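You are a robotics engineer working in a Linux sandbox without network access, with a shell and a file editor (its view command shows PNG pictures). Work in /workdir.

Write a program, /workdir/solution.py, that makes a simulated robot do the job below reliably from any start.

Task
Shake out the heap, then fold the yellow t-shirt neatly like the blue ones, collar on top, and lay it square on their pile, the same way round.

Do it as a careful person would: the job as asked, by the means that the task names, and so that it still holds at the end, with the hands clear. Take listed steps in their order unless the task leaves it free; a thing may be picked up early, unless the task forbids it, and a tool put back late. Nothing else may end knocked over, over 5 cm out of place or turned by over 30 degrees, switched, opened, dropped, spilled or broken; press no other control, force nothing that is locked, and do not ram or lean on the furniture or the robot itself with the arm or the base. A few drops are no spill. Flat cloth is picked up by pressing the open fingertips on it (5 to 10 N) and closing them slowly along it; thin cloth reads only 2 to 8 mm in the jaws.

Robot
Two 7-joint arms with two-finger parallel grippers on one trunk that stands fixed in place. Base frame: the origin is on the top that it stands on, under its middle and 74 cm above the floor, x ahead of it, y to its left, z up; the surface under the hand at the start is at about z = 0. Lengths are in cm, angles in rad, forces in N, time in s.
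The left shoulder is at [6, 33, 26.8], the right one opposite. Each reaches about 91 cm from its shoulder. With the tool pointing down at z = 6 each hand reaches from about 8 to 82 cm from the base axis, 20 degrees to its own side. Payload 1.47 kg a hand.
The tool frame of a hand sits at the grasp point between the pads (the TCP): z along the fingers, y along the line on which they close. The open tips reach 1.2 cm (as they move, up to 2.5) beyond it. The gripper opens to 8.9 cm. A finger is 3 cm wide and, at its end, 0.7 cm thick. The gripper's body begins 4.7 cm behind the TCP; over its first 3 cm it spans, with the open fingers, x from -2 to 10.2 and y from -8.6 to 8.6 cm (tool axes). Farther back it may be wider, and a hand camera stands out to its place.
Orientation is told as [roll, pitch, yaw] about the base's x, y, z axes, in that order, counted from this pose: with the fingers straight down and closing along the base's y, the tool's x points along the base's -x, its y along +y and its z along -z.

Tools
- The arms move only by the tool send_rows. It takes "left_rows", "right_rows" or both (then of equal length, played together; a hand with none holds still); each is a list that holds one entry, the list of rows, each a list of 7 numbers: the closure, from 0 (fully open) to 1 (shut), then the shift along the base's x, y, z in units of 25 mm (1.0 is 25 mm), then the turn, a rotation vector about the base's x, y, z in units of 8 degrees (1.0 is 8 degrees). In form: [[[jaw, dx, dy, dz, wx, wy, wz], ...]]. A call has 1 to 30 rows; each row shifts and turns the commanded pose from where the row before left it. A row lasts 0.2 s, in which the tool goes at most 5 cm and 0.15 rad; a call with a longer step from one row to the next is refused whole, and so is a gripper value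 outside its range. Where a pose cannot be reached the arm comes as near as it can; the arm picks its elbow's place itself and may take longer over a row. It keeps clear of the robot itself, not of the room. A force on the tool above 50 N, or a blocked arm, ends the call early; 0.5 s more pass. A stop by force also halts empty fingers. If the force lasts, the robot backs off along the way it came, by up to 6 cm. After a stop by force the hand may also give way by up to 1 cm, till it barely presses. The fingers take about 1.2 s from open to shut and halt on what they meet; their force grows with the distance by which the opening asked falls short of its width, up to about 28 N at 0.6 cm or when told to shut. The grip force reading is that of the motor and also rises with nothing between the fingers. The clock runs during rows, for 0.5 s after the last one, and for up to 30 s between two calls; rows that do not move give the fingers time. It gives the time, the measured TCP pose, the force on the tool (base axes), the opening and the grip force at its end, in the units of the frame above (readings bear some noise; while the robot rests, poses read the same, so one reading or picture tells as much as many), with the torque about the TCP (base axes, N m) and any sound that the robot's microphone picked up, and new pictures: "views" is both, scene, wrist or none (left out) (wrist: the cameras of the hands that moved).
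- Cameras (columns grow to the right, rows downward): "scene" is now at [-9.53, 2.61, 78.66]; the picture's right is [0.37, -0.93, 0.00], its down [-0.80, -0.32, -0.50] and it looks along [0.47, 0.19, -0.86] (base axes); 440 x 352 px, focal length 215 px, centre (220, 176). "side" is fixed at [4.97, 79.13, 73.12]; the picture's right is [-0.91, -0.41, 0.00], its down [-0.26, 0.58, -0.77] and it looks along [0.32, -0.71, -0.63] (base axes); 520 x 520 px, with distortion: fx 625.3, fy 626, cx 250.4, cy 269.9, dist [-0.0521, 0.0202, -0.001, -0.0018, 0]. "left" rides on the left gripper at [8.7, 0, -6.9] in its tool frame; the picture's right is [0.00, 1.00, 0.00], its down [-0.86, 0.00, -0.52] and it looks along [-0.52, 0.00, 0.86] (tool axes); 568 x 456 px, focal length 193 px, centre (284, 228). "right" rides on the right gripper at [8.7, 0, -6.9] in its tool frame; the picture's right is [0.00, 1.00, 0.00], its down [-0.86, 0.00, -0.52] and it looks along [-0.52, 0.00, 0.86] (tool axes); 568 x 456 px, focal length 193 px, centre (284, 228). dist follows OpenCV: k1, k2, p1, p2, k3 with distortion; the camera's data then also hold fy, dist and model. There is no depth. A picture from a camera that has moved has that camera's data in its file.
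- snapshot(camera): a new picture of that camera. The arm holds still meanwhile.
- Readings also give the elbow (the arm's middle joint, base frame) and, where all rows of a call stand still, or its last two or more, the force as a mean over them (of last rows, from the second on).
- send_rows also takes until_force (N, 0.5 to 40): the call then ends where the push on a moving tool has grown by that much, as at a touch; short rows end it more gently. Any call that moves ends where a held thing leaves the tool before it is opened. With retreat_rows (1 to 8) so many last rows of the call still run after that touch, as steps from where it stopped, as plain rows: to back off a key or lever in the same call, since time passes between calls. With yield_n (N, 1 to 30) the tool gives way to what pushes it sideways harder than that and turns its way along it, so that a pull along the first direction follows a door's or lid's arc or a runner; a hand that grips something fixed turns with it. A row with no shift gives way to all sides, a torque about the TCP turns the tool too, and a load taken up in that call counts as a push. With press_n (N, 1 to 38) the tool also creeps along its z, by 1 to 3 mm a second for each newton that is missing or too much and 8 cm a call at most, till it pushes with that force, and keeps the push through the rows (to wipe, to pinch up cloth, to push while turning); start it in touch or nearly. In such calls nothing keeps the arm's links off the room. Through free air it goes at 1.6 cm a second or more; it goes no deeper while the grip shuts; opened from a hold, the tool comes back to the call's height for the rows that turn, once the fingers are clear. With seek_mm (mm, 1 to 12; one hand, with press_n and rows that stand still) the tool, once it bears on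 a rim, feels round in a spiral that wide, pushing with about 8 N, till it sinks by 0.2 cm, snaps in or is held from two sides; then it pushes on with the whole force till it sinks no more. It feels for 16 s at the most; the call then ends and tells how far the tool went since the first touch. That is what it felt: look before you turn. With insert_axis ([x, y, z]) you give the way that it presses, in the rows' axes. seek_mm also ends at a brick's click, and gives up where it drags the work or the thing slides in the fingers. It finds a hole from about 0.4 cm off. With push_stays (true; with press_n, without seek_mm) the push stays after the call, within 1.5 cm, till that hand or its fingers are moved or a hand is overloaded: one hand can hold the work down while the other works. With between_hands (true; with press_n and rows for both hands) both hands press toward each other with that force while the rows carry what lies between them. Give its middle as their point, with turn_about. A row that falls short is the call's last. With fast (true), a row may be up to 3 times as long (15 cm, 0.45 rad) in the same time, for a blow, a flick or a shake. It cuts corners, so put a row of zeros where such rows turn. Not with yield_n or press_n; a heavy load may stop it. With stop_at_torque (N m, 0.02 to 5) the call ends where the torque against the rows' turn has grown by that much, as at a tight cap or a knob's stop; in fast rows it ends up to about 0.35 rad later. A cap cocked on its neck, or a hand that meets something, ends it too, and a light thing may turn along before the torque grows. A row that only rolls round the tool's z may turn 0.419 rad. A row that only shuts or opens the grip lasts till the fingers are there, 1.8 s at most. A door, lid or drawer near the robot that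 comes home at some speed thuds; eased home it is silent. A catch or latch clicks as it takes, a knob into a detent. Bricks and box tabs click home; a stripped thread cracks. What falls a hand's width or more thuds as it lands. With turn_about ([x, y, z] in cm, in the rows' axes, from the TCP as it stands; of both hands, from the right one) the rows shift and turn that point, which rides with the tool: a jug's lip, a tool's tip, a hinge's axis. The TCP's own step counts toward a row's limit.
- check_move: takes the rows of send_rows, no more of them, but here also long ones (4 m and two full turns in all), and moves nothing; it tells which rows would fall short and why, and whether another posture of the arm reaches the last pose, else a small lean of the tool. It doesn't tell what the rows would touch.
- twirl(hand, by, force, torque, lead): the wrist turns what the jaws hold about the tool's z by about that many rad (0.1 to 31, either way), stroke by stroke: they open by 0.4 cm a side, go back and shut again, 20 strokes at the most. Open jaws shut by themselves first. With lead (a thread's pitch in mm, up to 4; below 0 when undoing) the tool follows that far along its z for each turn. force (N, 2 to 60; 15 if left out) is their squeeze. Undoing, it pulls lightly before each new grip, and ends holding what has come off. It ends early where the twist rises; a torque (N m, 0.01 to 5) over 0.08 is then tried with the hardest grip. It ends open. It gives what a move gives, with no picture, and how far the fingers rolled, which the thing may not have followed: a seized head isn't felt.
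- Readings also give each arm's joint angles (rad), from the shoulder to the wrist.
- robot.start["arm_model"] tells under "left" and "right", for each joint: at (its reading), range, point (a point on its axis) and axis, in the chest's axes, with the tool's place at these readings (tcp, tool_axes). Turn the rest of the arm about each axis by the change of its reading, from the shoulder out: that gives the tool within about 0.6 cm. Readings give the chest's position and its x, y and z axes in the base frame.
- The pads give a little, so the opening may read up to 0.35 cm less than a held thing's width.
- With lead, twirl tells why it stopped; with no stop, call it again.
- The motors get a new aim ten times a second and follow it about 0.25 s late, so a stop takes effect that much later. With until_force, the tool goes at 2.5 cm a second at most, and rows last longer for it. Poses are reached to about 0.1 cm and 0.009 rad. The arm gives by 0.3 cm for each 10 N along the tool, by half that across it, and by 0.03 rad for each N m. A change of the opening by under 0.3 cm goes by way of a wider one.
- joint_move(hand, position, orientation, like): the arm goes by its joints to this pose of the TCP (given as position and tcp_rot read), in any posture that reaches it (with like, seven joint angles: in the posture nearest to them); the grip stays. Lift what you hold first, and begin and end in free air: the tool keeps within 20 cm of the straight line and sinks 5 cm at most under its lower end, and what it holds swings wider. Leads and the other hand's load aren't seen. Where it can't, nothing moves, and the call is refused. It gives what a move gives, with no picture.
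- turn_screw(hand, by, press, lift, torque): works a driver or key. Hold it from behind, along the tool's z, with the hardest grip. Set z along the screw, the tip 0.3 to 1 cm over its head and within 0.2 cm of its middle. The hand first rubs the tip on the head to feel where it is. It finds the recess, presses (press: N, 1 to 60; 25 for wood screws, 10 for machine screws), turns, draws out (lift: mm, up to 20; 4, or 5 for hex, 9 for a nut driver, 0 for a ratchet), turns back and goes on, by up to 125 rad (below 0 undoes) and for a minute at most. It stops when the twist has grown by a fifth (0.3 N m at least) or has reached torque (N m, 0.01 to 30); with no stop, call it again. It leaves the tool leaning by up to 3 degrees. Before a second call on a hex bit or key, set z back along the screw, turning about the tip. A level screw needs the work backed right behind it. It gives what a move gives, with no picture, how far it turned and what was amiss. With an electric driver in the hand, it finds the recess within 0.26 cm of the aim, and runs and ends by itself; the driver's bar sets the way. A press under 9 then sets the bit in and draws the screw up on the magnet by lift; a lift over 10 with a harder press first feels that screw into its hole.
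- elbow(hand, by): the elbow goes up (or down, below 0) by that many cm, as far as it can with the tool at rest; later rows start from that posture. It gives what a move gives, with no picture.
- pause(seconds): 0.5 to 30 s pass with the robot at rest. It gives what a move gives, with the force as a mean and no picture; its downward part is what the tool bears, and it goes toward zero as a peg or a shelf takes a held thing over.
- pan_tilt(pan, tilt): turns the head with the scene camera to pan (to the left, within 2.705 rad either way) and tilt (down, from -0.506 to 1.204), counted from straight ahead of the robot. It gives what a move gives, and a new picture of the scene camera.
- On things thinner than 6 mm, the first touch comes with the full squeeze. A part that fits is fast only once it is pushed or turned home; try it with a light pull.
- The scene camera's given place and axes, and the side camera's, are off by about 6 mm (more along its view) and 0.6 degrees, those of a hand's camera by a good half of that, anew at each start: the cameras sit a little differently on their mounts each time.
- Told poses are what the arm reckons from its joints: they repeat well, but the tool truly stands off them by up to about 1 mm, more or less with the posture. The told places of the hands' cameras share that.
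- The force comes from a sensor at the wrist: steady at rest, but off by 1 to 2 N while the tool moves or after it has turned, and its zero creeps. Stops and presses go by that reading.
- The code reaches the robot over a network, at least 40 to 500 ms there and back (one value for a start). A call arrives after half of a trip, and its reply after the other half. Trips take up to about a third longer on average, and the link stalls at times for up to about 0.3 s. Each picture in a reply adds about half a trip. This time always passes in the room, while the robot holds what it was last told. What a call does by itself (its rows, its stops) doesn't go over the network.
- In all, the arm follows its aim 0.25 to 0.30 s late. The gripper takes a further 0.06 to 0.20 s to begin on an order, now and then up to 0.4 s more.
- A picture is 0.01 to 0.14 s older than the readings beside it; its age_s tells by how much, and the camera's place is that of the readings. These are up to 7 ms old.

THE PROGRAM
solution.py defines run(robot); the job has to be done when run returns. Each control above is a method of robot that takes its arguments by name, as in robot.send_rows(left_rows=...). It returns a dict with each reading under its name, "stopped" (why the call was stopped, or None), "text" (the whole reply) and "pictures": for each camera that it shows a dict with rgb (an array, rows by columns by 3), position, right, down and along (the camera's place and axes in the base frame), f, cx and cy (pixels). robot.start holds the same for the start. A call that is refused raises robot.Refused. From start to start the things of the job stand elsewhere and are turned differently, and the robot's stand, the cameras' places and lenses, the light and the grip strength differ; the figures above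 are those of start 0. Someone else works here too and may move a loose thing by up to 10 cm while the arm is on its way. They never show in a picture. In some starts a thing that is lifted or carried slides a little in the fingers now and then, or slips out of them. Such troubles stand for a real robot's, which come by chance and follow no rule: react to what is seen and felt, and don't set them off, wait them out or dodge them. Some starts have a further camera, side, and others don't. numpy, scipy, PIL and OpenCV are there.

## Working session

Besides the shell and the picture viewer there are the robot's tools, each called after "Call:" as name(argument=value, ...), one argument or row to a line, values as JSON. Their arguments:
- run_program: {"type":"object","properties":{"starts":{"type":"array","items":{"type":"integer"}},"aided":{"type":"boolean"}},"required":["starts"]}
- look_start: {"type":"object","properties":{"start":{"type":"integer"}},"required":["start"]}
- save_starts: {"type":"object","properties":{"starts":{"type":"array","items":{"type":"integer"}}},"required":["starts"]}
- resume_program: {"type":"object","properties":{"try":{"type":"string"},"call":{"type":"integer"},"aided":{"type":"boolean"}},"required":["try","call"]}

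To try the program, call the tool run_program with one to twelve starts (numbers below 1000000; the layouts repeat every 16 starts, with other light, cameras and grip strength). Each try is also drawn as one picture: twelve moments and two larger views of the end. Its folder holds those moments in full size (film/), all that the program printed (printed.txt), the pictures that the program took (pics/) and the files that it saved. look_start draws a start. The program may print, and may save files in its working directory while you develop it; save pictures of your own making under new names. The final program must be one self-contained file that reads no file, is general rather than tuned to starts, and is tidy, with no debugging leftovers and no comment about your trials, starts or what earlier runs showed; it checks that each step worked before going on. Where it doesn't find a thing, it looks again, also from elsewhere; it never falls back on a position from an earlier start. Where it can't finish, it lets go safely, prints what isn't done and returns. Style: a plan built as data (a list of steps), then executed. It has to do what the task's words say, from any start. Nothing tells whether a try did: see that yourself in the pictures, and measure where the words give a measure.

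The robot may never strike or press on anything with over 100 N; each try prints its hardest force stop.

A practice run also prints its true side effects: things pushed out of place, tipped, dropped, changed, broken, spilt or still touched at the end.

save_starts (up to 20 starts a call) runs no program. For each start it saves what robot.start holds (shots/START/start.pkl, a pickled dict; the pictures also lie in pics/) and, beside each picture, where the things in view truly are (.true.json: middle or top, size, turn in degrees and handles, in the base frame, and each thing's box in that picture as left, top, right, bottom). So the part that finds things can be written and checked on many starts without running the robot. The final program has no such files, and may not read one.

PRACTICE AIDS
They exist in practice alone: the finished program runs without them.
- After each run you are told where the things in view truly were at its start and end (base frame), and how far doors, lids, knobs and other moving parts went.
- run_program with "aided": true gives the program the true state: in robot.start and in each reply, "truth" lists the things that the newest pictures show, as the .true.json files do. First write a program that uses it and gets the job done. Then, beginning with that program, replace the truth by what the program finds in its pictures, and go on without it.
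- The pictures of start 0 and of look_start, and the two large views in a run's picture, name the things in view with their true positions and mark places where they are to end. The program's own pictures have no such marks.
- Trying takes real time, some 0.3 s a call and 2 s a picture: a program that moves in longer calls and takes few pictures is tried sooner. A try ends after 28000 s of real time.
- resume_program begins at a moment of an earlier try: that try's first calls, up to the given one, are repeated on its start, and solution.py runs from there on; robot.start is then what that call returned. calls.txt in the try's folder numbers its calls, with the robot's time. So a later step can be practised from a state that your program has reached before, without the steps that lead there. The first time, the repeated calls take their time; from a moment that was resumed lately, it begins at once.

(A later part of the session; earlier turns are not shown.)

View /workdir/view/a.png

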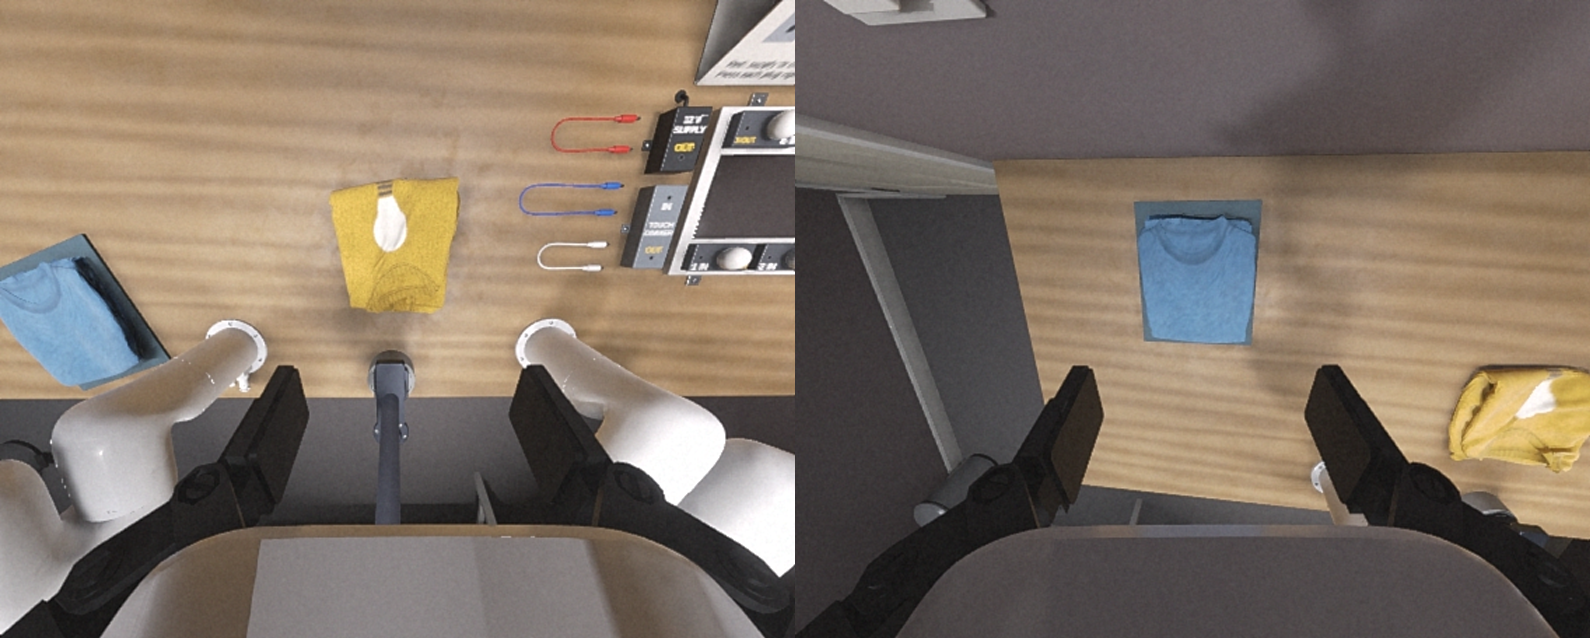

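```bash
cd /workdir && for d in runs/007_start* runs/008_start*; do echo $d $(grep stretched $d/log.txt | cut -c10-15); done | column -c 160; grep -v '  T ' runs/008_start12/log.txt | cut -c1-135 | sed -n '4,48p'
```

```text
  #3 r17 t11.2  L[35.1 67.8 32.5] F[0.2 0.0 -0.2] o8.87 j7 0.5 ez56 R[29.9 -15.0 40.6] F[0.0 -0.4 0.3] o8.87 j7 1.7 ez54
  #4 r22 t15.1  L[35.1 67.9 32.5] F[0.3 0.1 0.5] o8.87 j7 0.4 ez56 R[20.8 28.7 5.6] F[-0.4 -0.3 0.1] o4.48 j7 1.1 ez43
  #5 r38 t16.4  L[35.1 67.9 32.5] F[0.5 -0.1 0.4] o8.87 j7 0.4 ez56 R[20.8 28.9 2.7] F[-0.5 -1.7 7.6] o4.52 j7 1.1 ez41
  #6 r180 t24.6  L[35.1 67.9 32.5] F[0.4 0.0 0.5] o8.87 j7 0.4 ez56 R[21.0 28.9 2.8] F[1.5 -1.3 5.7] o0.79 j7 1.1 ez42
  #7 r247 t28.6  L[35.1 67.9 32.5] F[0.4 -0.4 0.3] o8.87 j7 0.4 ez56 R[39.9 30.1 60.5] F[0.0 -0.7 -0.6] o0.4 j7 0.1 ez52
  #8 r283 t31.7  L[35.1 67.9 32.5] F[0.3 0.2 0.3] o8.87 j7 0.4 ez56 R[39.9 30.1 60.3] F[-0.3 -0.4 -0.4] o0.4 j7 0.1 ez52
  #9 r336 t35.8  L[35.1 67.9 32.5] F[0.4 0.1 0.2] o8.87 j7 0.4 ez56 R[28.0 -1.7 22.6] F[0.0 0.1 -0.5] o0.36 j7 -0.5 ez56
  #10 r361 t38.7  L[42.4 35.8 32.5] F[0.4 -0.1 0.5] o4.45 j7 1.1 ez56 R[28.0 -1.7 22.5] F[0.1 0.0 0.0] o0.36 j7 -0.5 ez56
  #11 r378 t41.0  L[38.5 28.1 5.6] F[0.1 0.1 0.8] o4.45 j7 1.4 ez56 R[28.0 -1.7 22.5] F[0.0 -0.2 -0.1] o0.36 j7 -0.5 ez56
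  #12 r391 t42.3  L[38.7 28.1 2.6] F[-1.4 0.2 12.9] o4.61 j7 1.5 ez56 R[28.0 -1.7 22.5] F[-0.2 -0.1 0.0] o0.36 j7 -0.5 ez56
  #13 r455 t46.0  L[38.9 28.1 2.8] F[1.9 -0.8 9.4] o0.65 j7 1.5 ez56 R[28.0 -1.7 22.5] F[-0.1 -0.3 -0.1] o0.36 j7 -0.5 ez56
  #14 r493 t48.5  L[38.6 28.0 22.5] F[0.0 0.1 -0.1] o0.59 j7 1.4 ez55 R[28.0 -1.7 22.5] F[-0.1 -0.3 -0.1] o0.36 j7 -0.5 ez56
  #15 r530 t51.4  L[47.9 68.1 42.5] F[-0.3 -0.8 -0.3] o0.59 j7 0.7 ez52 R[35.1 21.2 42.4] F[0.1 0.5 -0.2] o0.36 j7 -0.0 ez51
  #16 r547 t53.1 stopped in row 5 (left hand): the force on the tool changed by as much as was asked; the commanded pose now lies on th
off left [4.69 0.11] [49.5 73.9 40. ] ["stopped in row 5 (left hand): the force on the tool changed by as much as was asked; the comman
off right [4.53 0.12] [34.  15.9 40. ] ["stopped in row 5 (left hand): the force on the tool changed by as much as was asked; the comma
stretched 50.258866112510596
  #17 r587 t55.4  L[48.2 69.1 42.6] F[0.0 -1.6 -0.8] o0.59 j7 0.7 ez53 R[34.8 20.3 42.4] F[0.3 1.6 -0.2] o0.36 j7 -0.0 ez51
  #18 r663 t61.6  L[38.2 68.9 3.7] F[0.2 -1.3 0.8] o0.59 j7 0.4 ez52 R[25.2 20.9 3.7] F[0.4 1.1 0.4] o0.36 j7 0.3 ez46
  #19 r678 t63.6  L[38.2 68.9 3.7] F[0.1 -0.4 0.3] o4.39 j7 0.4 ez52 R[25.2 20.9 3.7] F[0.1 0.0 0.3] o4.39 j7 0.3 ez46
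  #20 r689 t68.3  L[32.5 41.9 44.4] F[0.2 0.3 -0.1] o8.87 j7 -0.3 ez52 R[30.0 -14.9 40.6] F[0.0 0.3 -0.1] o8.87 j7 1.5 ez53
  #21 r696 t76.0  L[30.7 28.2 12.6] F[0.2 0.1 0.0] o4.55 j7 0.5 ez52 R[49.0 37.7 11.9] F[0.1 -0.1 0.4] o4.61 j7 0.5 ez34
  #22 r700 t77.8  L[30.6 27.7 5.6] F[0.3 0.2 0.0] o4.39 j7 0.5 ez55 R[49.4 39.1 4.7] F[0.1 0.3 0.2] o5.2 j7 0.7 ez29
  #23 r707 t79.2  L[30.8 27.8 2.6] F[-1.9 0.5 12.0] o4.55 j7 0.6 ez56 R[49.7 39.2 2.9] F[0.4 -1.2 6.2] o4.52 j7 0.8 ez28
  #24 r737 t83.1  L[30.8 27.8 2.9] F[-0.3 0.8 9.0] o0.56 j7 0.6 ez56 R[49.5 39.2 3.0] F[-0.3 0.0 4.4] o0.36 j7 0.8 ez28
  #25 r786 t89.7  L[35.9 46.1 52.6] F[0.5 -0.9 -0.6] o0.52 j7 -1.8 ez56 R[35.4 22.5 52.2] F[0.3 0.8 -0.2] o0.32 j7 2.4 ez53
  #26 r795 t91.2 stopped in row 4 (left hand): the force on the tool changed by as much as was asked; the commanded pose now lies on th
off left [2.14 0.01] [36.  49.1 50. ] ["stopped in row 4 (left hand): the force on the tool changed by as much as was asked; the comman
off right [2.17 0.05] [36.  20.5 50. ] ["stopped in row 4 (left hand): the force on the tool changed by as much as was asked; the comma
stretched 24.204125278801506
  #27 r811 t93.7  L[35.9 46.9 52.6] F[0.3 -1.9 -0.5] o0.52 j7 -1.8 ez56 R[35.3 21.7 52.3] F[-0.1 1.9 -0.6] o0.32 j7 2.4 ez53
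  #28 r849 t99.1  L[66.4 46.6 3.8] F[-0.7 -0.9 1.1] o0.52 j7 -2.1 ez44 R[65.4 22.1 3.4] F[-0.2 0.7 0.7] o0.29 j7 2.3 ez32
  #29 r856 t100.6  L[66.3 46.6 3.8] F[-0.5 0.0 0.0] o4.45 j7 -2.1 ez44 R[65.4 22.1 3.5] F[-0.1 0.1 2.5] o4.48 j7 2.3 ez32
  #30 r866 t105.1  L[33.5 34.8 44.6] F[-0.3 0.2 -0.2] o8.87 j7 0.2 ez51 R[29.9 -14.9 40.4] F[0.0 0.1 0.0] o8.87 j7 1.6 ez54
area 1087.75
  #31 r870 t109.9  L[36.9 49.4 5.5] F[-0.2 0.0 -0.1] o4.45 j7 0.7 ez56 R[27.7 28.4 5.4] F[-0.2 0.2 0.3] o4.45 j7 0.4 ez40
  #32 r874 t111.2  L[37.2 49.3 2.5] F[0.5 -1.3 8.0] o4.55 j7 0.6 ez56 R[27.9 28.6 2.6] F[0.3 -2.6 9.6] o4.55 j7 0.4 ez39
  #33 r927 t119.3  L[37.3 49.4 2.7] F[1.8 0.1 6.3] o0.36 j7 0.6 ez56 R[28.0 28.6 2.8] F[0.7 0.0 7.9] o0.32 j7 0.4 ez40
  #34 r946 t123.2  L[44.0 45.9 52.4] F[-0.3 0.0 -0.4] o0.32 j7 1.3 ez56 R[43.1 22.7 51.9] F[-0.1 -0.1 -0.5] o0.32 j7 -0.4 ez52
  #35 r954 t125.2 stopped in row 6 (left hand): the force on the tool changed by as much as was asked; the commanded pose now lies on t
off left [1.22 0.  ] [44.  48.8 50. ] ["stopped in row 6 (left hand): the force on the tool changed by as much as was asked; the comman
off right [1.42 0.04] [44.  20.8 50. ] ["stopped in row 6 (left hand): the force on the tool changed by as much as was asked; the comma
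stretched 25.285274977467253
  #36 r967 t127.5  L[44.0 47.5 52.4] F[0.2 -1.0 -0.4] o0.32 j7 1.2 ez56 R[43.2 21.1 51.8] F[0.4 1.1 -0.8] o0.32 j7 -0.4 ez52
  #37 r999 t133.8  L[24.4 47.0 3.7] F[0.9 0.0 0.2] o0.32 j7 1.2 ez55 R[24.4 22.4 3.7] F[0.2 0.2 0.2] o0.32 j7 0.1 ez45bash: column: command not found
```

```bash
cd /workdir && ls && ls src tools runs && wc -l src/*.py && cat src/head.py src/arms.py
```

```text
__pycache__
pics
runs
shots
solution.py
src
start0
tools
view
runs:
002_start1
003_start1
004_start1
005_start1
005_start2
005_start3
005_start4
006_start3
007_start0
007_start1
007_start11
007_start12
007_start13
007_start15
007_start2
007_start3
007_start5
007_start7
007_start8
007_start9
008_start0
008_start1
008_start11
008_start12
008_start13
008_start15
008_start2
008_start3
008_start5
008_start7
008_start8
008_start9
009_start7
010_start7
011_start7
012_start7
013_start7
014_start7
015_start7
016_start7
017_start7
018_start7
019_start7
020_start7

src:
arms.py
base.py
core.py
dev.py
exp1.py
exp10.py
exp2.py
exp3.py
exp4.py
exp5.py
exp6.py
exp7.py
exp8.py
exp9.py
explib.py
head.py
pics.py
tail.py

tools:
build.sh
fake.py
mont.py
ortho.py
seg0.py
sheet.py
  144 src/arms.py
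   47 src/base.py
  233 src/core.py
   26 src/dev.py
   80 src/exp1.py
   32 src/exp10.py
  120 src/exp2.py
   61 src/exp3.py
   32 src/exp4.py
   36 src/exp5.py
   21 src/exp6.py
   25 src/exp7.py
   49 src/exp8.py
   56 src/exp9.py
   62 src/explib.py
   37 src/head.py
   94 src/pics.py
    5 src/tail.py
 1160 total
import math

import cv2
import numpy as np
from scipy import ndimage
from scipy.spatial.transform import Rotation

HANDS = ("left", "right")
SIDE = {"left": 1, "right": -1}
SHOULDER = {"left": np.array([6.0, 33.0]), "right": np.array([6.0, -33.0])}


def unit(v):
    v = np.asarray(v, float)
    return v / max(np.linalg.norm(v), 1e-9)


def heading(v):
    return math.atan2(v[1], v[0])


def direction(angle):
    return np.array([math.cos(angle), math.sin(angle)])


def wrap(angle):
    return (angle + math.pi) % (2 * math.pi) - math.pi


def across(v):
    return np.array([-v[1], v[0]])


def at(xy, z):
    return np.array([xy[0], xy[1], z], float)


# ---------------------------------------------------------------- arms

SHOULDER_Z, TIP, TIP_TO_WRIST, WRIST_OFFSET = 26.8, 2.5, 27.2, 7.6
WRIST_RANGE = (15.0, 62.0)
LEANS = np.array(sorted(np.arange(-0.6, 1.3, 0.01), key=abs))


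class Setback(Exception):
    """A step did not work; the hands let go and the job is taken up again from a fresh look."""


def bearing(hand, xy):
    return heading(np.asarray(xy[:2]) - SHOULDER[hand])


def needed_lean(hand, p):
    """The least lean of the fingers, away from the shoulder, with which their tips reach p; None if none does."""
    out = np.linalg.norm(p[:2] - SHOULDER[hand]) - TIP_TO_WRIST * np.sin(LEANS) - WRIST_OFFSET * np.cos(LEANS)
    up = p[2] - SHOULDER_Z + TIP_TO_WRIST * np.cos(LEANS) - WRIST_OFFSET * np.sin(LEANS)
    span = np.hypot(out, up)
    fits = (span < WRIST_RANGE[1]) & (span > WRIST_RANGE[0]) & (out > 11.0)
    return float(LEANS[np.argmax(fits)]) if fits.any() else None


class Pose:
    """Where the shut fingertips are, the heading of the hand's camera side, the closure, and a nod toward that side."""

    def __init__(self, p, yaw, jaw, nod=0.0):
        self.p, self.yaw, self.jaw, self.nod = np.array(p, float), yaw, jaw, nod

    def but(self, **changes):
        return Pose(**{**vars(self), **changes})

    def toward(self, other, s):
        return Pose(*(a + s * (b - a) for a, b in zip(vars(self).values(), vars(other).values())))

    def tool(self, hand):
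        """The TCP's place and turn, leaning as far as the reach asks."""
        lean = needed_lean(hand, self.p)
        if lean is None:
            raise Setback(f"the {hand} hand cannot reach {self.p.round()}")
        tilt = lean * direction(bearing(hand, self.p)) + self.nod * direction(self.yaw)
        turn = Rotation.from_rotvec([tilt[1], -tilt[0], 0.0]) * Rotation.from_rotvec([0.0, 0.0, self.yaw - math.pi])
        return self.p + turn.apply([0.0, 0.0, TIP]), turn


def wound(hand, xy, yaw):
    """The same heading, counted so that the wrist is within its range there."""
    return bearing(hand, xy) + wrap(yaw - bearing(hand, xy))


class Arms:
    """Keeps the commanded poses and turns waypoints into rows."""

    def __init__(self, robot):
        self.robot, self.reply = robot, robot.start
        self.pose, self.aim = {}, {}
        for hand in HANDS:
            self.adopt(hand, 1.0 if self.opening(hand) < 1.5 else max(1 - self.opening(hand) / 8.9, 0.0))

    def opening(self, hand):
        return self.reply[hand + "_opening"]

    def force(self, hand):
        return np.array(self.reply[hand + "_contact_force"], float)

    def measured(self, hand):
        return np.array(self.reply[hand + "_position"], float), Rotation.from_euler("xyz", self.reply[hand + "_tcp_rot"])

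    def adopt(self, hand, jaw):
        """Takes the measured pose as the commanded one."""
        place, turn = self.aim[hand] = self.measured(hand)
        fingers = turn.apply([0.0, 0.0, -1.0])
        tilt = unit(fingers[:2]) * math.atan2(np.linalg.norm(fingers[:2]), -fingers[2])
        yaw = (Rotation.from_rotvec([-tilt[1], tilt[0], 0.0]) * turn).as_rotvec()[2] + math.pi
        near = bearing(hand, place) + SIDE[hand] * self.reply[hand + "_joint angles"][6]
        self.pose[hand] = Pose(place + TIP * fingers, near + wrap(yaw - near), jaw)

    def rows(self, path, hands, step, turn_step):
        """Cuts a path into rows: a list of {hand: (row, pose, aim)}."""
        poses, aims, rows = dict(self.pose), dict(self.aim), []
        for point in path:
            goal = {h: point.get(h, poses[h]) for h in hands}
            count = point.get("rows", 1)
            while True:
                part, last, excess = [], aims, 0.0
                for i in range(1, count + 1):
                    now = {h: poses[h].toward(goal[h], i / count) for h in hands}
                    tools = {h: self.blend(h, poses[h], aims[h], now[h].tool(h), 1 - i / count) for h in hands}
                    entry = {}
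                    for h in hands:
                        shift, turn = tools[h][0] - last[h][0], (tools[h][1] * last[h][1].inv()).as_rotvec()
                        excess = max(excess, np.linalg.norm(shift) / point.get("step", step),
                                     np.linalg.norm(turn) / turn_step)
                        row = [float(x) for x in (now[h].jaw, *(shift / 2.5), *(turn / math.radians(8)))]
                        entry[h] = (row, now[h], tools[h])
                    part.append(entry)
                    last = tools
                if excess <= 1.0:
                    break
                count = max(count + 1, int(count * min(excess, 8.0) * 0.9))
            rows += part
            poses, aims = {**poses, **goal}, {**aims, **last}
        return rows

    @staticmethod
    def blend(hand, start, aim, tool, share):
        """Adds a share of the difference between the start's aim and its pose, so that it fades along a move."""
        place, turn = start.tool(hand)
        rest = (aim[1] * turn.inv()).as_rotvec()
        return tool[0] + share * (aim[0] - place), Rotation.from_rotvec(share * rest) * tool[1]

    def follow(self, path, step=4.8, touching=False, views=None, **options):
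        """Goes through waypoints, each {hand: Pose} with an optional "rows" or "step"."""
        hands = [h for h in HANDS if any(h in point for point in path)]
        rows = self.rows(path, hands, step, 0.44 if options.get("fast") else 0.147)
        for first in range(0, len(rows), 30):
            part = rows[first:first + 30]
            shown = {"views": views} if views and first + 30 >= len(rows) else {}
            self.reply = self.robot.send_rows(**{h + "_rows": [[entry[h][0] for entry in part]] for h in hands},
                                              **options, **shown)
            trace_reply(self.reply)
            short = []
            for h in hands:
                _, self.pose[h], self.aim[h] = part[-1][h]
                place, turn = self.measured(h)
                miss = np.linalg.norm(place - self.aim[h][0]), (turn * self.aim[h][1].inv()).magnitude()
                if self.reply["stopped"] or miss[0] > (1.8 if touching else 0.7) or miss[1] > 0.08:
                    trace("off", h, np.round(miss, 2), self.pose[h].p.round(1), [l for l in self.reply["text"].split("\n") if ": [" not in l and not l.startswith(("left_", "right_", "time"))])
                    self.adopt(h, self.pose[h].jaw)
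                    short += [h] if miss[0] > 2.5 or miss[1] > 0.25 else []
            if self.reply["stopped"] and "until_force" in options:
                return False
            if self.reply["stopped"] or short:
                raise Setback(self.reply["stopped"] or f"the {short[0]} arm fell short")
        return True

    def shifted(self, hands, by=(0, 0, 0), **changes):
        return {h: self.pose[h].but(p=self.pose[h].p + by, **changes) for h in hands}

    def raised(self, hands, z):
        return {h: self.pose[h].but(p=at(self.pose[h].p, max(z, self.pose[h].p[2]))) for h in hands}
```

```bash
cd /workdir && cat src/pics.py src/dev.py src/explib.py src/tail.py tools/build.sh
```

```text
# ---------------------------------------------------------------- pictures

CELL = 0.25
X_TOP, Y_LEFT, MAP_SHAPE = 85.0, 125.0, (420, 720)


def cells_to_xy(cells):
    """(column, row) of the table map to base x, y."""
    cells = np.asarray(cells, float)
    return np.stack([X_TOP - CELL * cells[..., 1], Y_LEFT - CELL * cells[..., 0]], -1)


def xy_to_cells(xy):
    xy = np.asarray(xy, float)
    return np.stack([(Y_LEFT - xy[..., 1]) / CELL, (X_TOP - xy[..., 0]) / CELL], -1)


MAP_XY = cells_to_xy(np.stack(np.meshgrid(np.arange(MAP_SHAPE[1]), np.arange(MAP_SHAPE[0])), -1))


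def project(picture, points):
    d = np.asarray(points, float) - np.asarray(picture["position"])
    depth = np.maximum(d @ np.asarray(picture["along"]), 1e-3)
    u = picture["cx"] + picture["f"] * (d @ np.asarray(picture["right"])) / depth
    v = picture["cy"] + picture["f"] * (d @ np.asarray(picture["down"])) / depth
    return np.stack([u, v], -1) - 0.5


class View:
    """A picture laid onto a level plane, as a map of the table."""

    def __init__(self, picture, z=0.5, on_hand=True):
        self.picture = picture
        uv = project(picture, np.dstack([MAP_XY, np.full(MAP_SHAPE, z)])).astype(np.float32)
        rgb = np.asarray(picture["rgb"], np.float32)
        clear = np.ones(rgb.shape[:2], np.uint8)
        if on_hand:
            clear[int(picture["cy"] + 0.16 * picture["f"]):] = 0
        self.seen = cv2.remap(clear, uv[..., 0], uv[..., 1], cv2.INTER_NEAREST) > 0
        self.rgb = cv2.remap(rgb, uv[..., 0], uv[..., 1], cv2.INTER_LINEAR, borderMode=cv2.BORDER_REPLICATE)
        r, g, b = np.moveaxis(np.log(cv2.GaussianBlur(self.rgb, (0, 0), 0.8) + 8), 2, 0)
        self.yellow, self.warm = (g - b) - 0.7 * (r - g), r - b
        table = self.seen & (MAP_XY[..., 0] > 0) & (MAP_XY[..., 0] < 65) & (self.warm > 0.25)
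        self.wood_yellow = float(np.percentile(self.yellow[table], 40)) if table.any() else 0.2
        self.wood_warm = float(np.percentile(self.warm[table], 40)) if table.any() else 0.6

    def shirt(self):
        return largest(self.seen & (self.yellow > self.wood_yellow + 0.2), 40.0)

    def pile(self):
        return largest(self.seen & (self.warm < -0.22), 150.0)


def disc(radius):
    size = 2 * int(round(radius / CELL)) + 1
    return cv2.getStructuringElement(cv2.MORPH_ELLIPSE, (size, size))


def largest(mask, least_area):
    """The largest patch of a mask with its holes filled, as a Shape, or None."""
    mask = cv2.morphologyEx(mask.astype(np.uint8), cv2.MORPH_CLOSE, disc(0.5))
    mask = cv2.morphologyEx(mask, cv2.MORPH_OPEN, disc(0.25))
    count, labels, stats, _ = cv2.connectedComponentsWithStats(mask)
    if count < 2 or stats[1:, cv2.CC_STAT_AREA].max() * CELL ** 2 < least_area:
        return None
    return Shape(ndimage.binary_fill_holes(labels == 1 + np.argmax(stats[1:, cv2.CC_STAT_AREA])))


class Shape:
    """A patch on the table map."""

    def __init__(self, mask):
        self.mask = mask
        self.points = MAP_XY[mask]
        self.area = len(self.points) * CELL ** 2
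        self.centre = self.points.mean(0)
        contours, _ = cv2.findContours(mask.astype(np.uint8), cv2.RETR_EXTERNAL, cv2.CHAIN_APPROX_NONE)
        self.outline = cells_to_xy(max(contours, key=len)[:, 0])

    def outward(self, tip, radius=5.0):
        near = self.points[np.linalg.norm(self.points - tip, axis=1) < radius]
        return unit(tip - near.mean(0))

    def farthest_from(self, xy):
        return self.outline[np.argmax(np.linalg.norm(self.outline - xy, axis=1))]

    def loose_end(self):
        """The point of the outline that sticks out farthest from the bulk."""
        bulk = cv2.morphologyEx(self.mask.astype(np.uint8), cv2.MORPH_OPEN, disc(4.5))
        if not bulk.any():
            return self.farthest_from(self.centre)
        away = ndimage.distance_transform_edt(bulk == 0)
        cells = np.rint(xy_to_cells(self.outline)).astype(int)
        return self.outline[np.argmax(away[cells[:, 1], cells[:, 0]])]
import time as _time, pickle as _pickle
_T0=_time.time(); _LOG=open('log.txt','w'); _N=[0]
def trace(*a):
    print(*a,file=_LOG); _LOG.flush()
def true_shirt(r):
    for t in r.get('truth') or []:
        if t['name']=='yellow t-shirt': return t
def trace_reply(r):
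    _N[0]+=1
    f=lambda v:' '.join(f'{x:.1f}' for x in v)
    trace(f"  #{_N[0]} r{_time.time()-_T0:.0f} t{r['time_s']}",r['stopped'] or '',*[f"{h[0].upper()}[{f(r[h+'_position'])}] F[{f(r[h+'_contact_force'])}] o{r[h+'_opening']} j7 {r[h+'_joint angles'][6]:.1f} ez{r[h+'_elbow'][2]:.0f}" for h in('left','right')])
    t=true_shirt(r)
    if t: trace('       T',*['['+f(c)+']' for c in t['own_corners']],'n['+f(t['neck'])+']',t['lies_open'],t['top_z'])
_K=[0]
def keep(tag,view,marks=(),shape=None,lines=(),reply=None):
    _K[0]+=1
    im=np.clip(view.rgb[...,::-1],0,255).astype(np.uint8); im[~view.seen]//=3
    im=cv2.resize(im,None,fx=2,fy=2,interpolation=cv2.INTER_CUBIC)
    px=lambda p:np.rint(xy_to_cells(np.asarray(p)[...,:2])*2+0.5).astype(np.int32)
    if shape is not None: im[tuple(px(shape.outline[::3])[:,::-1].T)]=(255,0,255)
    for l in lines: cv2.polylines(im,[px(l)],True,(255,255,0),1)
    for m in marks: cv2.drawMarker(im,tuple(map(int,px(m))),(0,0,255),0,9,1)
    c=shape.centre if shape is not None else np.array([40,20.])
    a=px(c); im=np.pad(im,((300,300),(300,300),(0,0)))[a[1]+300-240:a[1]+300+240,a[0]+300-280:a[0]+300+280]
    cv2.imwrite(f'v{_K[0]:02d}_{tag}.jpg',im)
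    _pickle.dump((view.picture,reply.get('truth') if reply else None),open(f'v{_K[0]:02d}_{tag}.pkl','wb'))
PINCH_JAW=0.5
PARK={'left':Pose([34,58,30],0.8,0.0),'right':Pose([32,-22,38],-0.3,0.0)}
def look(a,centre,z=42,plane=0.5):
    p=at(centre+np.array([-8,0]),z)
    if np.linalg.norm(p[:2]-SHOULDER['left'])<24: p[0]=6+math.sqrt(24**2-(p[1]-33)**2)
    q=at([30,min(centre[1]-40,-15)],38)
    a.follow([a.raised(HANDS,12),{'left':Pose(p,wound('left',p,0.0),0.0,0.2),'right':Pose(q,-0.6,0.0)}],views='both')
    return View(a.reply['pictures']['left'],plane)
def pick_yaw(hand,xy,closing,prefer):
    c=[wound(hand,xy,closing+s*math.pi/2) for s in(1,-1)]
    return min(c,key=lambda y:abs(wrap(y-prefer))+10*(abs(y-bearing(hand,xy))>2.9))
def pinch(a,grips,floor=0.0,jaw=PINCH_JAW,press=9.0):
    """grips: hand -> (anchor, inward, yaw)"""
    half=8.9*(1-jaw)/2
    for attempt in range(3):
        st={h:P-half*n for h,(P,n,y) in grips.items()}
        a.follow([{h:Pose(at(st[h],floor+(9 if attempt==0 else 4)),g[2],jaw) for h,g in grips.items()},{h:Pose(at(st[h],floor+3.5),g[2],jaw) for h,g in grips.items()}])
        f0={h:a.force(h)[2] for h in grips}
        z={h:floor+1.3*abs(math.sin(needed_lean(h,at(st[h],0))))-0.4 for h in grips}
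        for k in range(4):
            a.follow([{**{h:a.pose[h].but(p=at(st[h],z[h])) for h in grips},'rows':3 if k==0 else 1}],touching=True)
            err={h:press-(a.force(h)[2]-f0[h]) for h in grips}
            z={h:z[h]-0.06*err[h] for h in grips}
            if max(err.values())<4: break
        a.follow([{h:a.pose[h].but(p=at(st[h],z[h])) for h in grips},{**{h:Pose(at(g[0]-0.2*g[1],z[h]+0.25),g[2],1.0) for h,g in grips.items()},'rows':7},{**{h:Pose(at(g[0]-0.2*g[1],z[h]+0.35),g[2],1.0) for h,g in grips.items()},'rows':3}],touching=True)
        grips={h:(P+n,n,y) for h,(P,n,y) in grips.items() if a.opening(h)<0.12}
        if not grips: return
        trace('missed',list(grips))
        a.follow([a.shifted(grips,[0,0,4])],touching=True)
    raise Setback('no grip')
def release(a,hands,jaw=0.6):
    a.follow([{h:a.pose[h].but(jaw=jaw) for h in hands}],touching=True)
    a.follow([a.shifted(hands,[0,0,9])])
def flip(a,hand,edge,n,excess,bite,prefer,allow=0.5):
    P=edge+bite*n; r=excess-bite; F=P+r*n
    y=pick_yaw(hand,P,heading(n),prefer)
    pinch(a,{hand:(P,n,y)})
    end=F+(r-allow)*n
    a.follow([{hand:Pose(at(P+0.35*r*n,0.6*r+0.5),y,1.0)},{hand:Pose(at(F,0.85*r+0.5),y,1.0)},{hand:Pose(at(end-0.3*r*n,0.5*r+1),y,1.0)},{hand:Pose(at(end,1.5),y,1.0)}],step=2,touching=True)
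    release(a,[hand])
def frame(s,axis):
    for _ in range(3):
        n=across(axis); u=s.outline@axis; w=s.outline@n; lo,hi=u.min(),u.max(); L=hi-lo
        mids=[]
        for f in np.linspace(0.08,0.5,10):
            k=abs(u-lo-f*L)<0.5; mids.append((lo+f*L,(w[k].max()+w[k].min())/2))
        w0=np.mean([m[1] for m in mids]); tips=[np.argmax(u-100*(sg*(w-w0)<1)) for sg in(1,-1)]; hi=u[tips].mean(); mids+=[(hi,w[tips].mean())]*6
        mids=np.array(mids); b,c0=np.polyfit(mids[:,0],mids[:,1],1)
        top=hi*axis+(b*hi+c0)*n; axis=unit(axis+b*n)
    return top,axis,L
def local(s,top,axis):
    d=s.outline-top; return -d@axis,d@across(axis)

def raw(tag,reply,cams):
    for c in cams:
        if c in reply['pictures']: cv2.imwrite(f'v{_K[0]:02d}_{tag}_{c}.jpg',np.asarray(reply['pictures'][c]['rgb'])[...,::-1])
def rect(s,axis):
    (cx,cy),(w,h),ang=cv2.minAreaRect(s.outline.astype(np.float32))
    ax=max((direction(math.radians(ang)+k*math.pi/2) for k in range(4)),key=lambda d:d@axis)
    u=s.outline@ax; v=s.outline@across(ax)
    return np.array([cx,cy]),ax,u.max()-u.min(),v.max()-v.min()
def box(c,ax,L,W): return [c+i*L/2*ax+j*W/2*across(ax) for i,j in((1,1),(1,-1),(-1,-1),(-1,1))]
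_run=run
def run(robot):
    try: _run(robot)
    except Exception as e:
        import traceback; trace('FAIL',repr(e),traceback.format_exc()[-500:])
#!/bin/bash
cd /workdir; cat "$@" > solution.py; python3 -m py_compile solution.py && date
```

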